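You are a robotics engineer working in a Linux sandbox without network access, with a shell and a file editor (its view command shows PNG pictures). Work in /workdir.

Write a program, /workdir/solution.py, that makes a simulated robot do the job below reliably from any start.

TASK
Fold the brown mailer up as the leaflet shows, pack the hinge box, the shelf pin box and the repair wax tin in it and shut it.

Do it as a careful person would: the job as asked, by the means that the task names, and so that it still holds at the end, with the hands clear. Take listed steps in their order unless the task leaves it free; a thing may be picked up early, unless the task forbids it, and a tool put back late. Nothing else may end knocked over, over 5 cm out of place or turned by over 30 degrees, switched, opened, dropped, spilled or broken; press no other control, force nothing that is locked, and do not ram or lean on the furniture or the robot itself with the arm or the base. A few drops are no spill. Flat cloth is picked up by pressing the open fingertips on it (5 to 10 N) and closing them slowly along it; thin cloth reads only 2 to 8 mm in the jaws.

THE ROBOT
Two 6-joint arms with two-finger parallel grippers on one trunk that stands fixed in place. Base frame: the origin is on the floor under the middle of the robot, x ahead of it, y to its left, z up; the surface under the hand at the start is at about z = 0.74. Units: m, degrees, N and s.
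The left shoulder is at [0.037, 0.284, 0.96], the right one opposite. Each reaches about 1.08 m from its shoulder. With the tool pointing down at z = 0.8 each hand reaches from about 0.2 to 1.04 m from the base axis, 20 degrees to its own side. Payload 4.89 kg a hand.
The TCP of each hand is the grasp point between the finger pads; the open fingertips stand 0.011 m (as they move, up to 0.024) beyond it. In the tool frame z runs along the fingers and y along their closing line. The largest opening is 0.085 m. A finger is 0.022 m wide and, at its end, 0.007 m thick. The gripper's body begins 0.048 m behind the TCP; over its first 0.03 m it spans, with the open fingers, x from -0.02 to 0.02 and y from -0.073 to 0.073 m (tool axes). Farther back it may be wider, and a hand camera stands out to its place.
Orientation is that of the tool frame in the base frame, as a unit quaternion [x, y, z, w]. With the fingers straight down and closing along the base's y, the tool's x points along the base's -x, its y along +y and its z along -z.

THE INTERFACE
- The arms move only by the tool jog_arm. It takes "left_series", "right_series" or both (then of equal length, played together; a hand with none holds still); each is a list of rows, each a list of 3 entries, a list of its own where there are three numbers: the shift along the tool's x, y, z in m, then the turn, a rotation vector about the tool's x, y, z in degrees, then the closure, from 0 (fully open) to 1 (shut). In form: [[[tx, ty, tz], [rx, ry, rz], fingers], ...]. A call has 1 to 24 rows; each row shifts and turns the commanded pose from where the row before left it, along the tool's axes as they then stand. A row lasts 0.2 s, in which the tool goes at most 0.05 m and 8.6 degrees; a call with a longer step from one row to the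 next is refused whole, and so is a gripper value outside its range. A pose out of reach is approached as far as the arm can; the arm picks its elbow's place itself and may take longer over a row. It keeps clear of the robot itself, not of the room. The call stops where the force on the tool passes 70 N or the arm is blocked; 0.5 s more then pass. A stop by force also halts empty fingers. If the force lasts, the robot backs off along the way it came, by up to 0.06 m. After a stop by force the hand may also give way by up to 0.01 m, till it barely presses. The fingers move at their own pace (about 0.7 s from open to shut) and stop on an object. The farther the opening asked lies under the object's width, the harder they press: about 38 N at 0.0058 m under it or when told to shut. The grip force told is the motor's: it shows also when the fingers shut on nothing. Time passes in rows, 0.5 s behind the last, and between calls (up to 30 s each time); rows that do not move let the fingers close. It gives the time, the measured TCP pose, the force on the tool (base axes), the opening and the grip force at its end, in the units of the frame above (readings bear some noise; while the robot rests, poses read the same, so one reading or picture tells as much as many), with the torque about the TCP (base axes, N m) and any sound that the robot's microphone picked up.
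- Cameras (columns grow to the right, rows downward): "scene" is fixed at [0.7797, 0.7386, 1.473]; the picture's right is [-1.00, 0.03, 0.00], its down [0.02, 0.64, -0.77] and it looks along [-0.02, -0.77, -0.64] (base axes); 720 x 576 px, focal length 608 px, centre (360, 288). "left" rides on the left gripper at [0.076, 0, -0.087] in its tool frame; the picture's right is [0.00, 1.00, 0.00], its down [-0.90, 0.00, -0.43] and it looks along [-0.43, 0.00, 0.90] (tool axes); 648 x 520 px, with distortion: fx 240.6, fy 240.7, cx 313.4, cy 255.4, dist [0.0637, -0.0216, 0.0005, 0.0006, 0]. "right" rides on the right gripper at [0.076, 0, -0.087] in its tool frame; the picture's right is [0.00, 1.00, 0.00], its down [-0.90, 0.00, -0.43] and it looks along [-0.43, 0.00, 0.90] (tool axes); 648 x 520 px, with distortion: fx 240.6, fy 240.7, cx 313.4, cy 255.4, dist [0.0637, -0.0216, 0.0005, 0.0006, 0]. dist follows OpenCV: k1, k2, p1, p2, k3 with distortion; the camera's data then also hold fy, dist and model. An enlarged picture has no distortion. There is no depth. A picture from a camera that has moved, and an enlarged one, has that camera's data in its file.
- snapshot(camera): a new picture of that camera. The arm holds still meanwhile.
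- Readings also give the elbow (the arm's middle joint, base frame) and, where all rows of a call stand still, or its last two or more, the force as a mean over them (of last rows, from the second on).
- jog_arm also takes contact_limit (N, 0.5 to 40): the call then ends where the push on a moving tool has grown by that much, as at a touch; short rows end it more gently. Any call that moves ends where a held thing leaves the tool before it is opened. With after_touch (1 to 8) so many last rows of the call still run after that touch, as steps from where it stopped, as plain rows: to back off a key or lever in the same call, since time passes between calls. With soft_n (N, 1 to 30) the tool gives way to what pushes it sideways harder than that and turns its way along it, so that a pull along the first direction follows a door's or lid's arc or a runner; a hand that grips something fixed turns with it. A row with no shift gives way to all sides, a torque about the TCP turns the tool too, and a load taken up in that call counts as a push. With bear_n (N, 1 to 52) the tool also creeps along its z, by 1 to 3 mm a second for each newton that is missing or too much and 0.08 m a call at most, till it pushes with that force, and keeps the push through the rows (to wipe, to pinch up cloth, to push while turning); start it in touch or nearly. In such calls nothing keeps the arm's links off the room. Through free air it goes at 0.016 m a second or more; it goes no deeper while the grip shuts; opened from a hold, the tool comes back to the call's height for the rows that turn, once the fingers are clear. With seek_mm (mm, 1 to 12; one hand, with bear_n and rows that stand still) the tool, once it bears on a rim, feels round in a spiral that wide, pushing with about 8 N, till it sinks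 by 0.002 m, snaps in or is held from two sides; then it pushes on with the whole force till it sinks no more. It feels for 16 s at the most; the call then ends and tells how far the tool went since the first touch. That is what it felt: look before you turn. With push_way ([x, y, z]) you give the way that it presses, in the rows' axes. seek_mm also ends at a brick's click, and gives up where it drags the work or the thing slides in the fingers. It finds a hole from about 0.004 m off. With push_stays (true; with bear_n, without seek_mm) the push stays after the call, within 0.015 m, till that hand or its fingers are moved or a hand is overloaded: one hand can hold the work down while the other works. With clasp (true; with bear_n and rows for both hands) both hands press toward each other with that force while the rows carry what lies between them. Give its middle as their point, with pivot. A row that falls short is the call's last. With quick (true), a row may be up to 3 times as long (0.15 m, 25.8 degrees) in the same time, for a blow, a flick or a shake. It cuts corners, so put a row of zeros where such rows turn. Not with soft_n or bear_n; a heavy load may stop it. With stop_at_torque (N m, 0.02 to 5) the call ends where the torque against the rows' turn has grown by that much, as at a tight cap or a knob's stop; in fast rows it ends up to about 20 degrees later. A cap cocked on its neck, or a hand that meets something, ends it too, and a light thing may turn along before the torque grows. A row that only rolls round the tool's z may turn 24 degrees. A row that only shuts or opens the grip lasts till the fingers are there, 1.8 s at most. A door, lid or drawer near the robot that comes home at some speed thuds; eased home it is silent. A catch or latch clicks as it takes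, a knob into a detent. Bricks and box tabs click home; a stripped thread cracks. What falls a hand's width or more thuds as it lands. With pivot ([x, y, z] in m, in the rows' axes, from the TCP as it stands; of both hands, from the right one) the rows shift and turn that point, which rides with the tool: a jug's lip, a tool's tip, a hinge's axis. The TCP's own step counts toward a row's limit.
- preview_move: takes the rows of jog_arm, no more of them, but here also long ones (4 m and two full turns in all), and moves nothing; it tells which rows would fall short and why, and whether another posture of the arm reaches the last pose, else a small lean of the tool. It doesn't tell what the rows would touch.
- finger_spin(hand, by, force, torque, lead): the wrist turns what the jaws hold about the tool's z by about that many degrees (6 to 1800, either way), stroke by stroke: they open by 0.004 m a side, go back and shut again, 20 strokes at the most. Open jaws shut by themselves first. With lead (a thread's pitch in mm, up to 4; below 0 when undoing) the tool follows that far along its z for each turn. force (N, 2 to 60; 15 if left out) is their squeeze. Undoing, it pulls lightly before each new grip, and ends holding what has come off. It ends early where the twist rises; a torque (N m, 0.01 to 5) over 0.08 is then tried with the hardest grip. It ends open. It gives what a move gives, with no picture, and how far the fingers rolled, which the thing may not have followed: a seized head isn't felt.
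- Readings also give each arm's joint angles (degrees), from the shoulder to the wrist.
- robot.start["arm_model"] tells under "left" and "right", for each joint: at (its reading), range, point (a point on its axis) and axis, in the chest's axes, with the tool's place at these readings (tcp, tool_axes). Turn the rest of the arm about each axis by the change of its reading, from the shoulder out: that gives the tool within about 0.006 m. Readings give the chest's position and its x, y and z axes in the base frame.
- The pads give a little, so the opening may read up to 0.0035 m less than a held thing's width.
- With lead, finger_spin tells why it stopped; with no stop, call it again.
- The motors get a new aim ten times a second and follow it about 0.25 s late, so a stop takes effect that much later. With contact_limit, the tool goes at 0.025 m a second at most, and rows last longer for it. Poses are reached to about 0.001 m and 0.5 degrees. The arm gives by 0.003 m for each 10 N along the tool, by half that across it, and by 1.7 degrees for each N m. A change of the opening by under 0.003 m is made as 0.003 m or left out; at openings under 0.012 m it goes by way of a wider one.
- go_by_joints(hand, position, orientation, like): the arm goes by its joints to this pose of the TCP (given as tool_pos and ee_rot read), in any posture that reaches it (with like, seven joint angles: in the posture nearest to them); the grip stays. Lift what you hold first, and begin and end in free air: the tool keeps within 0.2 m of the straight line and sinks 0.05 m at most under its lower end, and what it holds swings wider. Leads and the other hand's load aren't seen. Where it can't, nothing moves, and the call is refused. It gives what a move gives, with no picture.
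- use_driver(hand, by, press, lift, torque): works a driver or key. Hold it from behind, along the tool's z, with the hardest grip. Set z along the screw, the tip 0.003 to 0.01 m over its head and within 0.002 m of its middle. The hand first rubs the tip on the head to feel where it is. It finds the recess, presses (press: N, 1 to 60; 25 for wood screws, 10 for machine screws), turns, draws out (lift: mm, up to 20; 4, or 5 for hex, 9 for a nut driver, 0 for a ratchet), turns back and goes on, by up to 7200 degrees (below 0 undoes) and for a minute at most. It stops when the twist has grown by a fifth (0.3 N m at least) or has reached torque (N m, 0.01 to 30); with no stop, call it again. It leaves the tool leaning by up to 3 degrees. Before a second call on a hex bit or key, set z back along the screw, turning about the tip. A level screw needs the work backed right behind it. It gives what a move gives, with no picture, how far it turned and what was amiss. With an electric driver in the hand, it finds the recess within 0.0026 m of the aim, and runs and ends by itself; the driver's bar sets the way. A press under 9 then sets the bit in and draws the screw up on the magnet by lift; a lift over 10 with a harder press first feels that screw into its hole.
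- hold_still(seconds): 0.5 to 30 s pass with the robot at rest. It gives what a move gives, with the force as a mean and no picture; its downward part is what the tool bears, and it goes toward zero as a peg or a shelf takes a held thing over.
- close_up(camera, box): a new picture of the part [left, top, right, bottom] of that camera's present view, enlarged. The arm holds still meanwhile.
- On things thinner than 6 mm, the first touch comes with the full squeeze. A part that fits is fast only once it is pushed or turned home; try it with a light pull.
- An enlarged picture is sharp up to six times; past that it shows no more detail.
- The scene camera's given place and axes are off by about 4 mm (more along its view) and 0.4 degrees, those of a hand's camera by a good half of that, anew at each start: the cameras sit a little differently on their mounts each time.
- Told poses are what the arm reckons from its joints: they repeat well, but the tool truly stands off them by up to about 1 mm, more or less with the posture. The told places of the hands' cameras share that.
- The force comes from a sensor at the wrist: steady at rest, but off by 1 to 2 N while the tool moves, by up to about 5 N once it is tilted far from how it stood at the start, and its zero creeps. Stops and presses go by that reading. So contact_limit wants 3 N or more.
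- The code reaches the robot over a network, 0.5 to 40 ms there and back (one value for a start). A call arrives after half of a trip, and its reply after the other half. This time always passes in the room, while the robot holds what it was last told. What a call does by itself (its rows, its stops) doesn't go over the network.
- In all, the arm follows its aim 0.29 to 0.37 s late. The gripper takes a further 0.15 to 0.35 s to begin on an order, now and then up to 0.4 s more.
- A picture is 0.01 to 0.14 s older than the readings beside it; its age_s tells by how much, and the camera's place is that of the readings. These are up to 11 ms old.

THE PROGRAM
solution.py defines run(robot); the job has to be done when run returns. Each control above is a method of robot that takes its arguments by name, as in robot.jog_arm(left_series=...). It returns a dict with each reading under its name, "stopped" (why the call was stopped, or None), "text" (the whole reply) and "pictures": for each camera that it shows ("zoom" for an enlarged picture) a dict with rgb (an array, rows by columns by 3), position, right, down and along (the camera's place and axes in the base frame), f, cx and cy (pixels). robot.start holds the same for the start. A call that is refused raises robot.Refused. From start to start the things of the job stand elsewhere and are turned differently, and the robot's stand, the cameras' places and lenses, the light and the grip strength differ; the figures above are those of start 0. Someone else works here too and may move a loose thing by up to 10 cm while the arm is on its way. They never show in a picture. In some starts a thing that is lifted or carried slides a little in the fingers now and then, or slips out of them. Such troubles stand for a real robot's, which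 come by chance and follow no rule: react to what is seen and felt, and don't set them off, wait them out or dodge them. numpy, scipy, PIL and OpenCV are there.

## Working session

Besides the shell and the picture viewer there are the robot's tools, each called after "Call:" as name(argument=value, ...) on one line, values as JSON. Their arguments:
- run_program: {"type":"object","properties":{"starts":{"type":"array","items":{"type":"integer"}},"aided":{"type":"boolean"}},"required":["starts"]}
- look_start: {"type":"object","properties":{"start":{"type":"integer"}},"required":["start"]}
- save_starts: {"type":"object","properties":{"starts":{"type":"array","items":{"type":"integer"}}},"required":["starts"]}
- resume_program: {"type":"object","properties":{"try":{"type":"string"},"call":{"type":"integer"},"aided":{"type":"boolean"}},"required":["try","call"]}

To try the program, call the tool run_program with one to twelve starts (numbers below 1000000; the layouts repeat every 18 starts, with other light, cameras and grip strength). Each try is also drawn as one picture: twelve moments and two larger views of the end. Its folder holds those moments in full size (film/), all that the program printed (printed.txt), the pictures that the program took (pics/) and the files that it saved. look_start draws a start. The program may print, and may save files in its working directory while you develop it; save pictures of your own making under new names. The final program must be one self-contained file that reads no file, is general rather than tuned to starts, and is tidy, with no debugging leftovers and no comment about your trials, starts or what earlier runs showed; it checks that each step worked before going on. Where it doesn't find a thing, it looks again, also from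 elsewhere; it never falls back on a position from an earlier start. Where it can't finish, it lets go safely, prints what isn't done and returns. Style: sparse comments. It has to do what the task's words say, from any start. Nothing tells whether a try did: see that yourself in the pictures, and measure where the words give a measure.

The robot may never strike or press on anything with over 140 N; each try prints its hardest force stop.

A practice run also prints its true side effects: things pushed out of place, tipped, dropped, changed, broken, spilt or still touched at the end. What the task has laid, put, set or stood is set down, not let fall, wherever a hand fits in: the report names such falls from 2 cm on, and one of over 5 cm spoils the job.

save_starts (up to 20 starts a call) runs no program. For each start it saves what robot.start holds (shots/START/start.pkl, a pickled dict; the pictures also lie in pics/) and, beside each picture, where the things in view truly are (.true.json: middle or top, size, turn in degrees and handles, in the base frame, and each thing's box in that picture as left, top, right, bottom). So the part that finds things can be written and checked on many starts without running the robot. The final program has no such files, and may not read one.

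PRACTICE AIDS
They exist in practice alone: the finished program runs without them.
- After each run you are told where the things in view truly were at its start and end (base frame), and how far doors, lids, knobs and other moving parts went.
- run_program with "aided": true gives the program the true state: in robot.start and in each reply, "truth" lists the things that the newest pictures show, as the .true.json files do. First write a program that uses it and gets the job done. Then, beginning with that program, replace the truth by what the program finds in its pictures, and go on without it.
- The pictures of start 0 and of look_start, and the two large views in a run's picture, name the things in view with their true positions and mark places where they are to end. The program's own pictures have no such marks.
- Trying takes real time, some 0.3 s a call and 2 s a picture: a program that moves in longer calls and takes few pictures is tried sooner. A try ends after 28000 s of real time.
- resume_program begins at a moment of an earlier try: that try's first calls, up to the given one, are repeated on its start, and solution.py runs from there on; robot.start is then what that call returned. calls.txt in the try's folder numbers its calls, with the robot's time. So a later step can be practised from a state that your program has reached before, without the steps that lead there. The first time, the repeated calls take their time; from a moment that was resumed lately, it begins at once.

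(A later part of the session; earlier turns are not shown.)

Call:
run_program(starts=[8,11,16,14], aided=true)

```text
start 8: the program ran to its end; ended at 538 s after 226 calls; force stops 0; side effects: none; picture: runs/035_start8/film.png
truly, at the start (base frame, m): brown mailer middle [0.759, 0.026, 0.741], turned -120.0 degrees; hinge box middle [0.763, -0.322, 0.749], turned 155.0 degrees; brown mailer inside top [0.762, 0.024, 0.743], turned -120.0 degrees; shelf pin box middle [0.887, -0.273, 0.748], turned -83.0 degrees; repair wax tin middle [0.814, 0.386, 0.748], turned -93.0 degrees; brown mailer right inner wall middle [0.659, -0.147, 0.741], turned to 0.0 degrees (shut 90.0, open 0.0); brown mailer right wall top middle [0.677, -0.116, 0.741], turned to -0.0 degrees (shut 90.0, open 0.0); brown mailer right outer wall middle [0.695, -0.084, 0.741], turned to -0.0 degrees (shut 90.0, open 0.0); brown mailer right back ear middle [0.777, -0.116, 0.741], turned to 0.0 degrees (shut 90.0, open 0.0); brown mailer front wall middle [0.683, 0.069, 0.741], turned to 0.0 degrees (shut 90.0, open 0.0); brown mailer right lid wing middle [0.856, -0.153, 0.741], turned to 0.0 degrees (shut 90.0, open 0.0); brown mailer left front ear middle [0.741, 0.168, 0.741], turned to -0.0 degrees (shut 90.0, open 0.0); brown mailer right front ear middle [0.627, -0.03, 0.741], turned to -0.0 degrees (shut 90.0, open 0.0)
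truly, at the end (base frame, m): brown mailer right wall top middle [0.715, -0.054, 0.809], turned to 85.2 degrees (shut 90.0, open 0.0); brown mailer left wall top middle [0.716, 0.126, 0.809], turned to 88.1 degrees (shut 90.0, open 0.0); brown mailer left outer wall middle [0.716, 0.13, 0.775], turned to 89.6 degrees (shut 90.0, open 0.0); brown mailer right outer wall middle [0.715, -0.058, 0.775], turned to 89.6 degrees (shut 90.0, open 0.0); brown mailer left lid wing middle [0.716, 0.118, 0.783], turned to 90.5 degrees (shut 90.0, open 0.0); brown mailer right lid wing middle [0.715, -0.046, 0.783], turned to 89.9 degrees (shut 90.0, open 0.0); brown mailer right inner wall middle [0.715, -0.051, 0.776], turned to 94.4 degrees (shut 90.0, open 0.0); brown mailer left inner wall middle [0.716, 0.122, 0.776], turned to 91.3 degrees (shut 90.0, open 0.0); brown mailer lid middle [0.715, 0.036, 0.808], turned to 89.6 degrees (shut 90.0, open 0.0); brown mailer tuck flap middle [0.664, 0.036, 0.777], turned to 90.1 degrees (shut 90.0, open 0.0); brown mailer front wall middle [0.661, 0.036, 0.775], turned to 89.2 degrees (shut 90.0, open 0.0); brown mailer back wall middle [0.769, 0.036, 0.775], turned to 91.1 degrees (shut 90.0, open 0.0)
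truly, parts that move: brown mailer right inner wall turns from 90 (shut) to 0 (open) degrees: 0 at the start, 0 to 109.4 on the way, 94.4 at the end; brown mailer right wall top turns from 90 (shut) to 0 (open) degrees: -0 at the start, -0.1 to 99 on the way, 85.2 at the end; brown mailer right outer wall turns from 90 (shut) to 0 (open) degrees: -0 at the start, -0 to 90.4 on the way, 89.6 at the end; brown mailer right back ear turns from 90 (shut) to 0 (open) degrees: 0 at the start, -71 to 152.5 on the way, 89.5 at the end; brown mailer front wall turns from 90 (shut) to 0 (open) degrees: 0 at the start, -1.6 to 160 on the way, 89.2 at the end; brown mailer right lid wing turns from 90 (shut) to 0 (open) degrees: 0 at the start, 0 to 155.1 on the way, 89.9 at the end; brown mailer left front ear turns from 90 (shut) to 0 (open) degrees: -0 at the start, -74.6 to 161.5 on the way, 89.5 at the end; brown mailer right front ear turns from 90 (shut) to 0 (open) degrees: -0 at the start, -74.6 to 155.2 on the way, 89.5 at the end
e(885,-274)
[1] c20 t32 M(689,34,-6.5) bring the blank to the
[2] c27 t43 M(673,36,-1.4) bring the blank to the
[3] c34 t55 M(669,36,-0.2) bring the blank to the
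[4] c51 t108 M(668,35,-0.7) B=95 lid=-11 Lbe=-38/-36 Rbe=-40 raise the back wall
[5] c63 t149 M(671,35,0.1) F=93 Lfe=-38/-42 Rfe=-40/-42 raise the front wall
[6] c77 t187 M(674,34,-1.8) F=83 B=86 Lfe=92 Lbe=84 Rfe=-44 fold the left ears in
[7] c91 t226 M(674,34,-1.7) Rfe=88 Rbe=88 fold the right ears in
[8] c103 t254 M(674,34,-1.8) F=92 B=93 stand the walls uprigh
[9] c110 t268 M(658,35,-0.1) bring the blank to the
   outer wall: F=92 Lbe=89 Lo=84 Rbe=87
   outer wall: d[3 1 0] Lo=38 Ro=83 rF[-2 -3  2]
[10] c127 t312 M(661,35,-0.2) Lo=38 Ro=37 raise the side walls
   rolled: Li=49 Lo=89 Lt=98 Ri=49 Ro=89 Rt=98
   call 135 heard: click, click
   pinched: Li=100 Lt=80 Ri=108 Rt=72 lw9.7/23N rF[-2  0  8] rw9.7/23N
[11] c139 t345 M(659,35,-0.3) F=89 B=90 Lo=89 Lt=83/80 Li=89/99 Ro=90 Rt=84/76 Ri=89/103 lock the side walls
   call 141 heard: click, click
   tabs: Li=92 Lt=89 Ri=95 Rt=85 lF[-3  0 15] rF[-4  0 16]
[12] c148 t364 M(712,35,-0.2) set the box in from th
   gripped: rw41.6/10N
   carried: hin[-1 33 51] y180 t24 rF[-3 -1  1] rw41.6/10N
   lowered: hin[ 4 46 20] y180 t23 rF[-2 -1  2] rw41.6/10N
   inside: hin(4,50,-0|1)
[13] c162 t387 4v M(713,35,-0.2) pack the hinge box
   gripped: hin[ 4 49 12] y180 t0 lw48.9/18N rF[-3  0  2]
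   carried: rep[ 16 -34  51] y-93 t22 lw48.9/18N rF[-3  0  2]
   lowered: rep[ 19 -45  20] y-93 t22 lw48.9/18N rF[-3  0  2]
   inside: hin(4,50,-1|2) rep(20,-47,60|2)
[14] c176 t410 4v M(713,35,-0.2) pack the repair wax ti
   gripped: rw37.7/8N
   carried: she[-16  -4  46] y-1 t1 rw37.7/7N
   lowered: she[-11  -4  12] y-1 t0 rF[0 1 3] rw37.7/8N
   inside: hin(4,52,-2|0) rep(20,-47,-44|0) she(-11,-4,-0|5)
[15] c190 t436 4v M(713,35,-0.2) pack the shelf pin box
   tuck: T=118 hin[ 3 51 13] y-181 t0 she[-12  -5  12] y-1 t0 rep[ 19 -48  12] y-92 t0 lF[2 0 5] rF[-6  0  3] rw3.2/23N
[16] c199 t459 M(713,35,-0.4) T=60 fold the tuck flap
   wings half: Lw=40 Rw=40 T=60 hin[ 3 51 12] y179 t0 she[-12  -4  11] y-1 t0 rep[ 19 -48  11] y-92 t0 rF[-4 -1  3]
   wings: Lw=158 Rw=155 rF[-4  0  4] rw18.1/1N
[17] c212 t499 M(715,36,-0.7) Lw=92 Rw=86/90 fold the wings in
   vee: Lw=90 lid=46 Rw=90 T=121 lF[-3  1  5] lw26.0/3N
   entered: lid=68 lF[-2  0  3] lw26.0/4N
   shut: lid=90 T=90 lF[1 1 3]
[18] c226 t538 M(714,36,-0.6) lid=95 T=56 shut the lid
The mailer is folded, packed and shut.

start 11: the program ran to its end; ended at 524 s after 218 calls; force stops 0; side effects: none; picture: runs/035_start11/film.png
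truly, at the start (base frame, m): brown mailer middle [0.73, 0.019, 0.741], turned -88.0 degrees; hinge box middle [0.714, -0.334, 0.749], turned -46.0 degrees; brown mailer inside top [0.734, 0.019, 0.743], turned -88.0 degrees; shelf pin box middle [0.849, -0.306, 0.748], turned -106.0 degrees; repair wax tin middle [0.723, 0.352, 0.748], turned -93.0 degrees; brown mailer left inner wall middle [0.725, 0.219, 0.741], turned to 0.0 degrees (shut 90.0, open 0.0); brown mailer left wall top middle [0.725, 0.183, 0.741], turned to 0.0 degrees (shut 90.0, open 0.0); brown mailer left front ear middle [0.641, 0.13, 0.741], turned to -0.0 degrees (shut 90.0, open 0.0); brown mailer left outer wall middle [0.726, 0.146, 0.741], turned to -0.0 degrees (shut 90.0, open 0.0); brown mailer right inner wall middle [0.735, -0.181, 0.741], turned to 0.0 degrees (shut 90.0, open 0.0); brown mailer left back ear middle [0.813, 0.135, 0.741], turned to 0.0 degrees (shut 90.0, open 0.0); brown mailer right wall top middle [0.734, -0.145, 0.741], turned to 0.0 degrees (shut 90.0, open 0.0); brown mailer front wall middle [0.643, 0.017, 0.741], turned to 0.0 degrees (shut 90.0, open 0.0); brown mailer right outer wall middle [0.733, -0.108, 0.741], turned to -0.0 degrees (shut 90.0, open 0.0); brown mailer right front ear middle [0.647, -0.097, 0.741], turned to -0.0 degrees (shut 90.0, open 0.0); brown mailer left lid wing middle [0.9, 0.13, 0.741], turned to 0.0 degrees (shut 90.0, open 0.0)
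truly, at the end (base frame, m): brown mailer left wall top middle [0.693, 0.11, 0.809], turned to 84.5 degrees (shut 90.0, open 0.0); brown mailer right wall top middle [0.694, -0.07, 0.809], turned to 87.8 degrees (shut 90.0, open 0.0); brown mailer left outer wall middle [0.693, 0.113, 0.775], turned to 89.6 degrees (shut 90.0, open 0.0); brown mailer right outer wall middle [0.694, -0.074, 0.775], turned to 89.6 degrees (shut 90.0, open 0.0); brown mailer left lid wing middle [0.694, 0.101, 0.783], turned to 91.6 degrees (shut 90.0, open 0.0); brown mailer right lid wing middle [0.694, -0.062, 0.783], turned to 90.2 degrees (shut 90.0, open 0.0); brown mailer left inner wall middle [0.693, 0.106, 0.776], turned to 94.8 degrees (shut 90.0, open 0.0); brown mailer right inner wall middle [0.694, -0.067, 0.776], turned to 91.6 degrees (shut 90.0, open 0.0); brown mailer lid middle [0.693, 0.02, 0.808], turned to 89.6 degrees (shut 90.0, open 0.0); brown mailer tuck flap middle [0.642, 0.02, 0.777], turned to 90.1 degrees (shut 90.0, open 0.0); brown mailer front wall middle [0.639, 0.02, 0.775], turned to 89.2 degrees (shut 90.0, open 0.0); brown mailer back wall middle [0.747, 0.02, 0.775], turned to 91.1 degrees (shut 90.0, open 0.0)
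truly, parts that move: brown mailer left inner wall turns from 90 (shut) to 0 (open) degrees: 0 at the start, 0 to 109.4 on the way, 94.8 at the end; brown mailer left wall top turns from 90 (shut) to 0 (open) degrees: 0 at the start, -0.1 to 99.1 on the way, 84.5 at the end; brown mailer left front ear turns from 90 (shut) to 0 (open) degrees: -0 at the start, -73.1 to 161.9 on the way, 89.5 at the end; brown mailer left outer wall turns from 90 (shut) to 0 (open) degrees: -0 at the start, -0 to 90.4 on the way, 89.6 at the end; brown mailer right inner wall turns from 90 (shut) to 0 (open) degrees: 0 at the start, 0 to 109.1 on the way, 91.6 at the end; brown mailer left back ear turns from 90 (shut) to 0 (open) degrees: 0 at the start, -70.9 to 147.2 on the way, 89.5 at the end; brown mailer right wall top turns from 90 (shut) to 0 (open) degrees: 0 at the start, -0.1 to 99.1 on the way, 87.8 at the end; brown mailer front wall turns from 90 (shut) to 0 (open) degrees: 0 at the start, -1.3 to 159.6 on the way, 89.2 at the end
[0] c12 t16 8v M(730,19,1.8) edge 584.5 hin(717,-334) rep(722,351) she(851,-305)
[1] c19 t29 M(629,18,0.4) bring the blank to the
[2] c26 t40 M(616,18,0.1) bring the blank to the
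[3] c43 t93 M(615,17,-0.2) B=96 lid=-9 Lbe=-37 Rbe=-40 raise the back wall
[4] c55 t135 M(617,18,0.2) F=93 Lfe=-40 Rfe=-40 raise the front wall
[5] c69 t171 M(619,17,-0.9) F=82 B=85 Lfe=92 Lbe=82/85 Rfe=-43 fold the left ears in
[6] c83 t209 M(620,17,-0.9) F=86 Rfe=89 Rbe=88 fold the right ears in
[7] c95 t239 M(620,17,-0.9) F=92 B=93 stand the walls uprigh
[8] c102 t253 M(606,16,-0.1) bring the blank to the
   outer wall: B=90 F=92 Lbe=89 Lo=85 Rbe=88 lF[-1  2 -3]
   outer wall: d[3 0 0] Lo=38 Ro=84
[9] c119 t295 M(609,16,-0.2) Lo=38 Lfe=96/92 Lbe=87 Ro=38 raise the side walls
   rolled: Li=47 Lo=90 Lt=99 Ri=48 Ro=90 Rt=99
   pinched: Li=105 Lt=75 Ri=103 Rt=77 lF[0 1 3] lw9.5/34N rw9.5/32N
[10] c131 t328 M(608,17,-0.2) B=89 Lo=89 Lt=91/77 Li=91/102 Lfe=96/90 Ro=89 Rt=91/78 Ri=90/101 lock the side walls
   call 133 heard: click, click, click, click
   tabs: Li=96 Lt=84 Ri=92 Rt=89 lF[-4  1 16] rF[-4  0 15]
[11] c140 t348 M(690,19,0.0) set the box in from th
   gripped: rw41.5/12N
   carried: hin[-1 33 52] y0 t24 rw41.5/13N
   lowered: hin[ 4 46 20] y0 t23 rw41.5/12N
   inside: hin(4,49,0|1)
[12] c154 t371 4v M(690,18,0.0) pack the hinge box
   gripped: hin[ 4 49 12] y0 t0 lw48.8/18N
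   carried: rep[ 20 -33  53] y-93 t22 lw48.8/19N
   lowered: rep[ 24 -46  21] y-93 t22 lw48.8/18N
   inside: hin(3,52,1|3) rep(23,-48,-4|1)
[13] c168 t396 4v M(691,18,0.2) lid=-12 pack the repair wax ti
   gripped: rep[ 23 -49  11] y-93 t0 rw37.5/12N
   carried: she[-15  -6  45] y-179 t0 rw37.5/12N
   lowered: she[-12  -6  12] y-179 t0 rw37.5/12N
   inside: hin(4,53,-1|2) rep(23,-49,4|0) she(-11,-6,2|7)
[14] c182 t422 4v M(691,18,0.1) pack the shelf pin box
   tuck: T=120 hin[ 4 52 12] y-1 t0 rw3.2/30N
[15] c191 t446 M(691,18,0.4) T=61 fold the tuck flap
   wings half: Lw=40 Rw=41 T=61 hin[ 3 52 12] y-1 t0 she[-11  -6  11] y-179 t0 lF[-1  1 -3]
   wings: Lw=160 Rw=158 hin[ 2 51 12] y-1 t0 she[-11  -6  11] y-179 t0 rep[ 22 -49  11] y-93 t0 lF[-2  3 -4] rw16.0/1N
[16] c204 t484 M(693,20,0.5) Lw=92 Rw=88/90 fold the wings in
   vee: Lw=92 lid=46 Rw=90 T=126 lF[-4  1  5] lw24.8/2N rF[-4 -1 19]
   entered: lid=67 lF[-4  0  3] lw25.3/3N rF[-4 -1 19]
   shut: lid=90 T=90 lF[1 0 3] rF[-4 -1 19]
[17] c218 t524 M(692,19,0.4) lid=93 T=90 shut the lid
The mailer is folded, packed and shut.

start 16: the program ran to its end; ended at 94 s after 61 calls; force stops 0; side effects: none; picture: runs/035_start16/film.png
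truly, at the start (base frame, m): brown mailer middle [0.804, 0.219, 0.741], turned -37.0 degrees; hinge box middle [0.721, -0.233, 0.749], turned -145.0 degrees; brown mailer inside top [0.806, 0.223, 0.743], turned -37.0 degrees; shelf pin box middle [0.876, -0.173, 0.748], turned -84.0 degrees; repair wax tin middle [0.789, 0.508, 0.748], turned -94.0 degrees; brown mailer left inner wall middle [0.643, 0.339, 0.741], turned to 0.0 degrees (shut 90.0, open 0.0); brown mailer left wall top middle [0.672, 0.317, 0.741], turned to 0.0 degrees (shut 90.0, open 0.0); brown mailer left outer wall middle [0.702, 0.295, 0.741], turned to -0.0 degrees (shut 90.0, open 0.0); brown mailer left front ear middle [0.661, 0.218, 0.741], turned to -0.0 degrees (shut 90.0, open 0.0); brown mailer left back ear middle [0.764, 0.356, 0.741], turned to 0.0 degrees (shut 90.0, open 0.0); brown mailer front wall middle [0.752, 0.149, 0.741], turned to 0.0 degrees (shut 90.0, open 0.0); brown mailer left lid wing middle [0.822, 0.422, 0.741], turned to 0.0 degrees (shut 90.0, open 0.0)
truly, at the end (base frame, m): brown mailer middle [0.804, 0.219, 0.741], turned -37.0 degrees; hinge box middle [0.721, -0.233, 0.749], turned -145.0 degrees; brown mailer inside top [0.806, 0.223, 0.743], turned -37.0 degrees; shelf pin box middle [0.876, -0.173, 0.748], turned -84.0 degrees; repair wax tin middle [0.789, 0.508, 0.748], turned -94.0 degrees; brown mailer left back ear middle [0.764, 0.356, 0.741], turned to 0.0 degrees (shut 90.0, open 0.0); brown mailer left inner wall middle [0.643, 0.339, 0.741], turned to 0.0 degrees (shut 90.0, open 0.0); brown mailer left wall top middle [0.672, 0.317, 0.741], turned to 0.0 degrees (shut 90.0, open 0.0); brown mailer left outer wall middle [0.702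, 0.295, 0.741], turned to -0.0 degrees (shut 90.0, open 0.0); brown mailer left lid wing middle [0.822, 0.422, 0.741], turned to 0.0 degrees (shut 90.0, open 0.0); brown mailer left front ear middle [0.661, 0.218, 0.741], turned to -0.0 degrees (shut 90.0, open 0.0); brown mailer back wall middle [0.856, 0.29, 0.741], turned to -0.0 degrees (shut 90.0, open 0.0); brown mailer lid middle [0.907, 0.358, 0.741], turned to -0.0 degrees (shut 90.0, open 0.0); brown mailer right front ear middle [0.844, 0.082, 0.741], turned to -0.0 degrees (shut 90.0, open 0.0); brown mailer front wall middle [0.752, 0.149, 0.741], turned to 0.0 degrees (shut 90.0, open 0.0); brown mailer tuck flap middle [0.957, 0.424, 0.741], turned to -0.0 degrees (shut 90.0, open 0.0)
truly, parts that move: brown mailer left inner wall turns from 90 (shut) to 0 (open) degrees: 0 at the start, 0 to 0 on the way, 0 at the end; brown mailer left wall top turns from 90 (shut) to 0 (open) degrees: 0 at the start, 0 to 0 on the way, 0 at the end; brown mailer left outer wall turns from 90 (shut) to 0 (open) degrees: -0 at the start, -0 to -0 on the way, -0 at the end; brown mailer left front ear turns from 90 (shut) to 0 (open) degrees: -0 at the start, -0 to -0 on the way, -0 at the end; brown mailer left back ear turns from 90 (shut) to 0 (open) degrees: 0 at the start, 0 to 0 on the way, 0 at the end; brown mailer front wall turns from 90 (shut) to 0 (open) degrees: 0 at the start, 0 to 0 on the way, 0 at the end; brown mailer left lid wing turns from 90 (shut) to 0 (open) degrees: 0 at the start, 0 to 0 on the way, 0 at the end; brown mailer back wall turns from 90 (shut) to 0 (open) degrees: -0 at the start, -0 to -0 on the way, -0 at the end
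[0] c25 t35 16v M(804,219,53.1) edge 636.0 hin(720,-232) rep(791,507) she(875,-172)
Trying to bring the blank to the table's edge: a pose was out of reach.
[1] c31 t46 M(804,219,53.2) bring the blank to the
Trying to bring the blank to the table's edge: a pose was out of reach.
[2] c37 t55 M(804,219,53.2) bring the blank to the
Trying to bring the blank to the table's edge: a pose was out of reach.
[3] c43 t65 M(804,219,53.2) bring the blank to the
Trying to bring the blank to the table's edge: a pose was out of reach.
[4] c49 t75 M(804,219,53.2) bring the blank to the
Trying to bring the blank to the table's edge: a pose was out of reach.
[5] c55 t84 M(804,219,53.2) bring the blank to the
Trying to bring the blank to the table's edge: a pose was out of reach.
[6] c61 t94 M(804,219,53.2) bring the blank to the
Not done: could not bring the blank to the table's edge.

start 14: the program ran to its end; ended at 559 s after 231 calls; force stops 0; side effects: none; picture: runs/035_start14/film.png
truly, at the start (base frame, m): brown mailer middle [0.766, -0.057, 0.741], turned -76.0 degrees; hinge box middle [0.673, -0.356, 0.749], turned -101.0 degrees; brown mailer inside top [0.77, -0.056, 0.743], turned -76.0 degrees; shelf pin box middle [0.82, -0.344, 0.748], turned -92.0 degrees; repair wax tin middle [0.739, 0.365, 0.748], turned -58.0 degrees; brown mailer left inner wall middle [0.718, 0.138, 0.741], turned to 0.0 degrees (shut 90.0, open 0.0); brown mailer left wall top middle [0.727, 0.102, 0.741], turned to 0.0 degrees (shut 90.0, open 0.0); brown mailer right inner wall middle [0.815, -0.251, 0.741], turned to 0.0 degrees (shut 90.0, open 0.0); brown mailer left front ear middle [0.655, 0.033, 0.741], turned to -0.0 degrees (shut 90.0, open 0.0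); brown mailer right front ear middle [0.71, -0.188, 0.741], turned to -0.0 degrees (shut 90.0, open 0.0); brown mailer right wall top middle [0.806, -0.216, 0.741], turned to 0.0 degrees (shut 90.0, open 0.0); brown mailer left outer wall middle [0.735, 0.067, 0.741], turned to -0.0 degrees (shut 90.0, open 0.0); brown mailer right outer wall middle [0.797, -0.18, 0.741], turned to -0.0 degrees (shut 90.0, open 0.0); brown mailer left back ear middle [0.822, 0.075, 0.741], turned to 0.0 degrees (shut 90.0, open 0.0); brown mailer front wall middle [0.682, -0.078, 0.741], turned to 0.0 degrees (shut 90.0, open 0.0); brown mailer right back ear middle [0.877, -0.146, 0.741], turned to 0.0 degrees (shut 90.0, open 0.0)
truly, at the end (base frame, m): brown mailer right wall top middle [0.694, -0.123, 0.809], turned to 86.9 degrees (shut 90.0, open 0.0); brown mailer left wall top middle [0.694, 0.058, 0.809], turned to 84.9 degrees (shut 90.0, open 0.0); brown mailer right outer wall middle [0.694, -0.126, 0.775], turned to 89.6 degrees (shut 90.0, open 0.0); brown mailer right lid wing middle [0.694, -0.115, 0.784], turned to 89.6 degrees (shut 90.0, open 0.0); brown mailer left outer wall middle [0.694, 0.061, 0.775], turned to 89.6 degrees (shut 90.0, open 0.0); brown mailer left lid wing middle [0.694, 0.049, 0.784], turned to 90.2 degrees (shut 90.0, open 0.0); brown mailer right inner wall middle [0.694, -0.119, 0.776], turned to 92.5 degrees (shut 90.0, open 0.0); brown mailer left inner wall middle [0.694, 0.054, 0.776], turned to 94.4 degrees (shut 90.0, open 0.0); brown mailer lid middle [0.694, -0.033, 0.809], turned to 88.6 degrees (shut 90.0, open 0.0); brown mailer tuck flap middle [0.643, -0.033, 0.779], turned to 91.0 degrees (shut 90.0, open 0.0); brown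 mailer front wall middle [0.64, -0.033, 0.775], turned to 89.3 degrees (shut 90.0, open 0.0); brown mailer back wall middle [0.747, -0.033, 0.775], turned to 91.1 degrees (shut 90.0, open 0.0)
truly, parts that move: brown mailer left inner wall turns from 90 (shut) to 0 (open) degrees: 0 at the start, 0 to 109.7 on the way, 94.4 at the end; brown mailer left wall top turns from 90 (shut) to 0 (open) degrees: 0 at the start, -0.1 to 99.3 on the way, 84.9 at the end; brown mailer right inner wall turns from 90 (shut) to 0 (open) degrees: 0 at the start, 0 to 109.1 on the way, 92.5 at the end; brown mailer left front ear turns from 90 (shut) to 0 (open) degrees: -0 at the start, -71.4 to 160.7 on the way, 89.5 at the end; brown mailer right front ear turns from 90 (shut) to 0 (open) degrees: -0 at the start, -71.4 to 155.3 on the way, 89.5 at the end; brown mailer right wall top turns from 90 (shut) to 0 (open) degrees: 0 at the start, -0.1 to 99.3 on the way, 86.9 at the end; brown mailer left outer wall turns from 90 (shut) to 0 (open) degrees: -0 at the start, -0 to 90.4 on the way, 89.6 at the end; brown mailer right outer wall turns from 90 (shut) to 0 (open) degrees: -0 at the start, -0 to 90.4 on the way, 89.6 at the end
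M(637,-36,3.4) bring the blank to the
[2] c27 t44 M(618,-31,0.5) bring the blank to the
[3] c44 t95 M(617,-30,1.3) B=95 lid=-10 Lbe=-40 Rbe=-38 raise the back wall
[4] c56 t138 M(620,-30,0.6) F=93 Lfe=-37/-40 Rfe=-39 raise the front wall
[5] c70 t177 M(621,-30,-0.2) F=82 B=86 Lfe=94 Lbe=83 fold the left ears in
[6] c84 t214 M(622,-31,-0.1) F=86 B=83 Rfe=90 Rbe=86/88 fold the right ears in
[7] c96 t243 M(622,-30,-0.1) F=91 B=93 Rbe=89 stand the walls uprigh
[8] c103 t257 M(606,-31,0.1) bring the blank to the
   outer wall: F=90 Lbe=89 Lo=84 Rbe=88
   outer wall: d[3 0 0] Lbe=84 Lo=38 Ro=84
[9] c120 t300 M(608,-31,0.1) B=90 Lo=39 Lfe=90 Ro=38 raise the side walls
   rolled: Lbe=89 Li=48 Lo=89 Lt=98 Ri=48 Ro=89 Rt=98
   pinched: Li=104 Lt=76 Ri=101 Rt=80 lF[ 0 -3  3] lw9.6/33N rF[-1  1  6] rw9.6/33N
   call 128 heard: click, click
[10] c131 t332 M(605,-30,0.1) Lo=90 Lt=84/78 Li=88/101 Ro=90 Rt=85/80 Ri=87/99 lock the side walls
   call 133 heard: click, click
   tabs: Li=95 Lt=84 Ri=94 Rt=87 lF[-2  0 17] rF[-4 -1 17]
[11] c140 t353 M(690,-30,-0.0) set the box in from th
   gripped: rw41.6/6N
   carried: hin[ 1 34 52] y180 t24 rw41.6/6N
   lowered: hin[ 5 46 20] y180 t23 rw41.6/9N
   inside: hin(6,50,-1|1)
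[12] c154 t380 4v M(691,-30,-0.0) pack the hinge box
   gripped: hin[ 5 50 12] y179 t0 lw48.4/18N
   carried: rep[ 18 -33  53] y-56 t22 lw48.4/18N
   lowered: rep[ 23 -45  20] y-56 t22 lw48.4/18N
   inside: hin(5,50,0|2) rep(23,-46,-1|3)
[13] c168 t405 4v M(691,-30,0.1) pack the repair wax ti
   gripped: she[ 167 -269    8] y-94 t0
Trying to pack the shelf pin box: the fingers shut on nothing.
[14] c178 t424 3v M(692,-30,0.1) pack the shelf pin box
   gripped: rw37.6/6N
   carried: she[-16  -3  46] y-180 t0 rw37.6/6N
   lowered: she[-12  -3  12] y-180 t0 rw37.6/6N
   inside: hin(6,53,-2|1) rep(24,-46,-89|1) she(-11,-3,0|5)
[15] c195 t455 5v M(692,-30,0.1) pack the shelf pin box
   tuck: T=118 hin[ 5 53 13] y178 t0 she[-12  -3  12] y-180 t0 lF[ 1 -1  5] rF[-1 -3 -1] rw3.2/28N
[16] c204 t479 M(690,-30,0.4) T=60 fold the tuck flap
   wings half: Lw=42 Rw=40 T=59 hin[ 5 53 12] y178 t0 she[-12  -2  11] y-180 t0
   wings: Lw=157 Rw=158 hin[ 4 52 12] y179 t0 she[-12  -2  11] y-179 t0
[17] c217 t519 M(693,-32,0.1) Lw=91 Rw=91 fold the wings in
   vee: Lw=90 lid=45 Rw=90 T=120 lF[-4 -1  4] lw26.8/2N
   entered: lid=66 lF[-5  0  4] lw27.2/2N
   shut: lid=89 T=91 rF[-5 -1 20]
[18] c231 t559 M(693,-32,0.2) lid=94 T=90 shut the lid
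The mailer is folded, packed and shut.
```

```bash
cd /workdir/dev; ls; wc -l a_core.py b_model.py c_view.py d_job.py e_dev.py; cat a_core.py b_model.py
```

```text
a_core.py
b.sh
b_model.py
c_truth.py
c_view.py
calls.sh
core.py
d_job.py
dbg.py
e_dev.py
f1.py
f2.py
f3.py
g1.py
g2.py
grid.py
kin.py
lib.py
lk.py
mk.py
mock.py
mont.py
old
old2
pr.sh
q.py
rect.py
t1.py
top.py
vt.py
x1.py
x2.py
  193 a_core.py
   99 b_model.py
  280 c_view.py
  469 d_job.py
   83 e_dev.py
 1124 total
"""Folds a roll-end mailer from its flat blank, packs three things in it and shuts it.

Lengths are in mm with z from the table top, angles in degrees. In the mailer's
axes u runs toward the lid, v to the left and w up. Moves are written for the left
hand and mirrored for the right one.
"""
import itertools
import re

import cv2
import numpy as np
from scipy.optimize import least_squares
from scipy.spatial.distance import cdist
from scipy.spatial.transform import Rotation

LEFT, RIGHT = 1, -1
NAME = {LEFT: "left", RIGHT: "right"}
TABLE = 740.0
X, Y, Z = np.eye(3)


class Trouble(Exception):
    pass


def unit(v):
    v = np.asarray(v, float)
    return v / np.linalg.norm(v)


def rot(axis, deg):
    return Rotation.from_rotvec(unit(axis) * np.radians(deg)).as_matrix()


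def sin(deg):
    return np.sin(np.radians(deg))


def cos(deg):
    return np.cos(np.radians(deg))


def tool(azimuth, tilt, camera):
    """Tool axes: the wrist leans by tilt toward azimuth, the camera stands toward camera."""
    z = -np.array([sin(tilt) * cos(azimuth), sin(tilt) * sin(azimuth), cos(tilt)])
    x = unit(camera - z * (z @ camera))
    return np.column_stack([x, np.cross(z, x), z])


def reach_of_tips(gap):
    """How far the fingertips stand beyond the TCP at this opening."""
    return 11 + (np.sqrt(57.15 ** 2 - (gap / 2 - 4.9) ** 2) - 43.0) * 13 / 13.9


class Pose:
    """Middle of the fingertips, tool axes and opening."""

    def __init__(self, tip, R, gap=0.0):
        self.tip, self.R, self.gap = np.asarray(tip, float), R, float(gap)

    @property
    def tcp(self):
        return self.tip - reach_of_tips(self.gap) * self.R[:, 2]

    def shifted(self, by):
        return Pose(self.tip + by, self.R, self.gap)

    def withdrawn(self, by):
        return self.shifted(-by * self.R[:, 2])

    def opened(self, gap):
        return Pose(self.tip, self.R, gap)

    def turn_to(self, other):
        return Rotation.from_matrix(self.R.T @ other.R).as_rotvec()

    def toward(self, other, part):
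        R = self.R @ Rotation.from_rotvec(self.turn_to(other) * part).as_matrix()
        return Pose(self.tip + (other.tip - self.tip) * part, R, self.gap + (other.gap - self.gap) * part)


class Frame:
    """Axes of a thing on the table."""

    def __init__(self, x, y, yaw):
        self.x, self.y, self.yaw = x, y, yaw
        self.origin, self.R = np.array([x, y, 0.0]), rot(Z, yaw)

    def point(self, p):
        return self.origin + np.asarray(p, float) @ self.R.T

    def local(self, p):
        return (p - self.origin) @ self.R

    def pose(self, side, tip, R, gap=0.0):
        flip = np.diag([1, side, 1])
        return Pose(self.point(flip @ tip), self.R @ flip @ R @ flip, gap)

    def against(self, side, point, normal, R):
        """The shut fingertips touching a face at this point."""
        depth = 11 * abs(normal @ R[:, 0]) + 6.5 * abs(normal @ R[:, 1])
        return self.pose(side, point + depth * normal, R)

    def hinged(self, u, w, angle):
        """These axes, swung toward the front about a crease along v."""
        swing, pivot, new = rot(Y, -angle), np.array([u, 0, w]), Frame(self.x, self.y, self.yaw)
        new.origin, new.R = self.point(pivot - swing @ pivot), self.R @ swing
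        return new


class Arms:
    def __init__(self, robot):
        self.robot, self.last, self.at, self.clicks = robot, robot.start, {}, 0
        for side in NAME:
            self.at[side] = self.measured(side, min(self.width(side), 85))

    def call(self, control, **arguments):
        reply = getattr(self.robot, control)(**arguments)
        self.clicks += sum(line.count("click") for line in reply["text"].splitlines() if "heard" in line)
        return reply

    def width(self, side):
        return 1000 * self.last[NAME[side] + "_width"]

    def force(self, side):
        return np.array(self.last[NAME[side] + "_contact_force"])

    def measured(self, side, gap=None):
        gap = self.at[side].gap if gap is None else gap
        R = Rotation.from_quat(self.last[NAME[side] + "_ee_rot"]).as_matrix()
        tcp = 1000 * np.array(self.last[NAME[side] + "_tool_pos"]) - TABLE * Z
        return Pose(tcp + reach_of_tips(gap) * R[:, 2], R, gap)

    def resync(self, sides):
        for side in sides:
            self.at[side] = self.measured(side)

    def rows(self, plan, step, turn):
        """Cuts {side: poses} into steps that the robot accepts."""
        now = {side: self.at[side] for side in plan}
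        path = []
        for i in range(max(map(len, plan.values()))):
            goal = {side: way[min(i, len(way) - 1)] for side, way in plan.items()}
            n = 1
            for side in plan:
                a, b = now[side], goal[side]
                length, angle = np.linalg.norm(b.tip - a.tip), np.linalg.norm(a.turn_to(b))
                n = max(n, length / step, np.degrees(angle) / turn,
                        (length + 24 * angle + abs(b.gap - a.gap) / 3) / 49)
            n = int(np.ceil(n - 1e-6))
            path += [{side: now[side].toward(goal[side], (k + 1) / n) for side in plan} for k in range(n)]
            now = goal
        return path

    def move(self, plan, step=45, turn=8, carrying=False, **options):
        """Runs {side: pose or poses}. True if it ended early, at a touch or as the load was lost."""
        path = self.rows({side: way if isinstance(way, list) else [way] for side, way in plan.items()}, step, turn)
        while path:
            batch, path = path[:24], path[24:]
            series = {}
            for side in plan:
                rows = series[NAME[side] + "_series"] = []
                for a, knot in zip([self.at] + batch, batch):
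                    a, b = a[side], knot[side]
                    rows.append([(a.R.T @ (b.tcp - a.tcp) / 1000).tolist(), np.degrees(a.turn_to(b)).tolist(),
                                 float(np.clip(1 - b.gap / 85, 0, 1))])
            self.last = self.call("jog_arm", **series, **options)
            text, stopped = self.last["text"], self.last["stopped"]
            if not stopped and "out of reach" not in text:
                self.at.update(batch[-1])
                continue
            found = re.search(r"row (\d+)", stopped or text)
            row = int(np.clip(int(found.group(1)), 1, len(batch))) if found else len(batch)
            self.at.update(batch[row - 1])
            self.resync(plan)
            if not stopped:
                raise Trouble("a pose was out of reach")
            if "as was asked" in stopped or (carrying and "left the tool" in stopped):
                return True
            if "left the tool" not in stopped:
                raise Trouble(stopped)
            rest = batch[min(row, len(batch) - 1):] + path
            path = self.rows({side: [knot[side] for knot in rest] for side in plan}, 45, 8)
        return False

    def bear(self, side, newtons):
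        """Presses straight down and keeps pressing while the other hand works."""
        at = self.at[side]
        self.move({side: [at] * 6}, bear_n=newtons, push_stays=True, push_way=(at.R.T @ -Z).tolist())
        self.at[side] = self.measured(side).shifted(-self.force(side)[2] / 2.2 * Z)

    def wait(self, seconds):
        self.last = self.call("hold_still", seconds=seconds)


HINGES, TIN, PINS = "hinge box", "repair wax tin", "shelf pin box"
ITEMS = {HINGES: (85, 42, 19), TIN: (49, 49, 17), PINS: (60, 38, 17)}
SLOTS = {HINGES: ((4, 49), 24), TIN: ((22, -48), -22), PINS: ((-11, -4), 0)}


def blank_panels():
    """name: (parent, outline on the flat blank). Each outline's last edge is its crease."""
    def across(half):
        return [(u, -v) for u, v in half] + half[::-1]
    ear = [(56, 90), (56, 135), (59, 138.5), (103.5, 138.5), (117, 116), (119, 90)]
    sides = {
        "outer": ("base", [(-55.5, 93), (-55.5, 160), (55.5, 160), (55.5, 93)]),
        "top": ("{} outer", [(-52, 160), (-52, 167), (52, 167), (52, 160)]),
        "inner": ("{} top", [(-52, 167), (-48.5, 231), (48.5, 231), (52, 167)]),
        "front ear": ("front", [(-u, v) for u, v in ear]),
        "back ear": ("back", ear),
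        "wing": ("lid", [(123, 82), (130, 104), (145, 122), (166, 139), (198, 139), (219, 82)])}
    panels = {
        "base": (None, across([(-54, 93), (54, 93)])),
        "front": ("base", across([(-54, 90), (-121, 90)])),
        "back": ("base", across([(54, 90), (121, 90)])),
        "lid": ("back", across([(121, 82), (226, 82)])),
        "tuck": ("lid", across([(226, 77), (268, 77), (281, 71), (285.5, 58)]))}
    for side, (name, (parent, outline)) in itertools.product(NAME, sides.items()):
        panels[f"{NAME[side]} {name}"] = parent.format(NAME[side]), [(u, side * v) for u, v in outline]
    return panels


class Panel:
    def __init__(self, name, parent, outline):
        self.name, self.parent = name, parent
        self.corners = np.array([(u, v, 1.5) for u, v in outline])
        self.sides = np.roll(self.corners, -1, 0) - self.corners
        self.outward = np.array([unit(np.cross(side, Z)) for side in self.sides])
        self.outward *= np.sign(self.outward[0] @ (self.corners[0] - self.corners.mean(0)))
        self.hinge, self.axis = self.corners[0], np.cross(Z, self.outward[-1])

    def sample(self, panels):
        """Points along the rim, each with its outward direction and the crease it lies on, if any."""
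        creases = [p for p in panels if p.parent and self.name in (p.name, p.parent)]
        rim, self.crease = [], []
        for corner, side, outward in zip(self.corners, self.sides, self.outward):
            count = int(np.linalg.norm(side) / 9)
            for k in range(count):
                point = corner + side * (k + 0.5) / count
                rim.append((point, outward))
                self.crease.append(next((p.name for p in creases if abs((point - p.hinge) @ p.outward[-1]) < 0.1), ""))
        self.points, self.normals = np.transpose(rim, (1, 0, 2))

    def covers(self, points):
        return np.all(points @ self.outward.T < np.sum(self.corners * self.outward, 1) + 1, axis=-1)


PANELS = {name: Panel(name, *rest) for name, rest in blank_panels().items()}
for _panel in PANELS.values():
    _panel.sample(PANELS.values())


def folded(angles):
    """Where each panel stands in the mailer's axes, as rotation and shift from the flat blank."""
    placed = {"base": (np.eye(3), np.zeros(3))}
    for name, panel in PANELS.items():
        if panel.parent:
            (R, t), Q = placed[panel.parent], rot(panel.axis, angles[name])
            placed[name] = R @ Q, R @ (panel.hinge - Q @ panel.hinge) + t
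    return placed


def visible_rim(angles, camera):
    """The rim points that a camera at this place sees, as {panel: (points, outward)} on the flat blank."""
    placed, rim = folded(angles), {}
    for name, panel in PANELS.items():
        R, t = placed[name]
        sight = (camera - t) @ R - panel.points
        cut = np.array([not crease for crease in panel.crease])
        bent = np.array([bool(crease) and angles[crease] > 45 for crease in panel.crease]) & (sight[:, 2] < 0)
        face = np.sign(sight[:, 2]) * np.where(np.sum(sight * panel.normals, 1) > 0, -1.5, 1.5)
        points = panel.points + np.where(cut[:, None], face[:, None] * Z, panel.normals - Z)
        rim[name] = points[cut | bent], panel.normals[cut | bent]
    points, outward, _ = place_rim(rim, placed)
    seen = np.ones(len(points), bool)
    for name, (R, t) in placed.items():
        ends, eye = (points - t) @ R, (camera - t) @ R
        behind = (ends[:, 2] - 1.5) * np.sign(eye[2] - 1.5) < -2
        part = (1.5 - eye[2]) / np.where(behind, ends[:, 2] - eye[2], 1)
        seen &= ~(behind & PANELS[name].covers(eye + part[:, None] * (ends - eye)))
        beyond = ends + 3 * outward @ R
        seen &= ~((np.abs(beyond[:, 2] - 1.5) < 2.5) & PANELS[name].covers(beyond))
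    parts = np.split(seen, np.cumsum([len(points) for points, _ in rim.values()])[:-1])
    return {name: (points[keep], normals[keep]) for (name, (points, normals)), keep in zip(rim.items(), parts)}


def place_rim(rim, placed):
    """Points, outward directions and tangents in the mailer's axes."""
    parts = [(points @ placed[name][0].T + placed[name][1], normals @ placed[name][0].T,
              normals[:, [1, 0, 2]] * (-1, 1, 0) @ placed[name][0].T) for name, (points, normals) in rim.items()]
    return [np.concatenate(part) for part in zip(*parts)]
```

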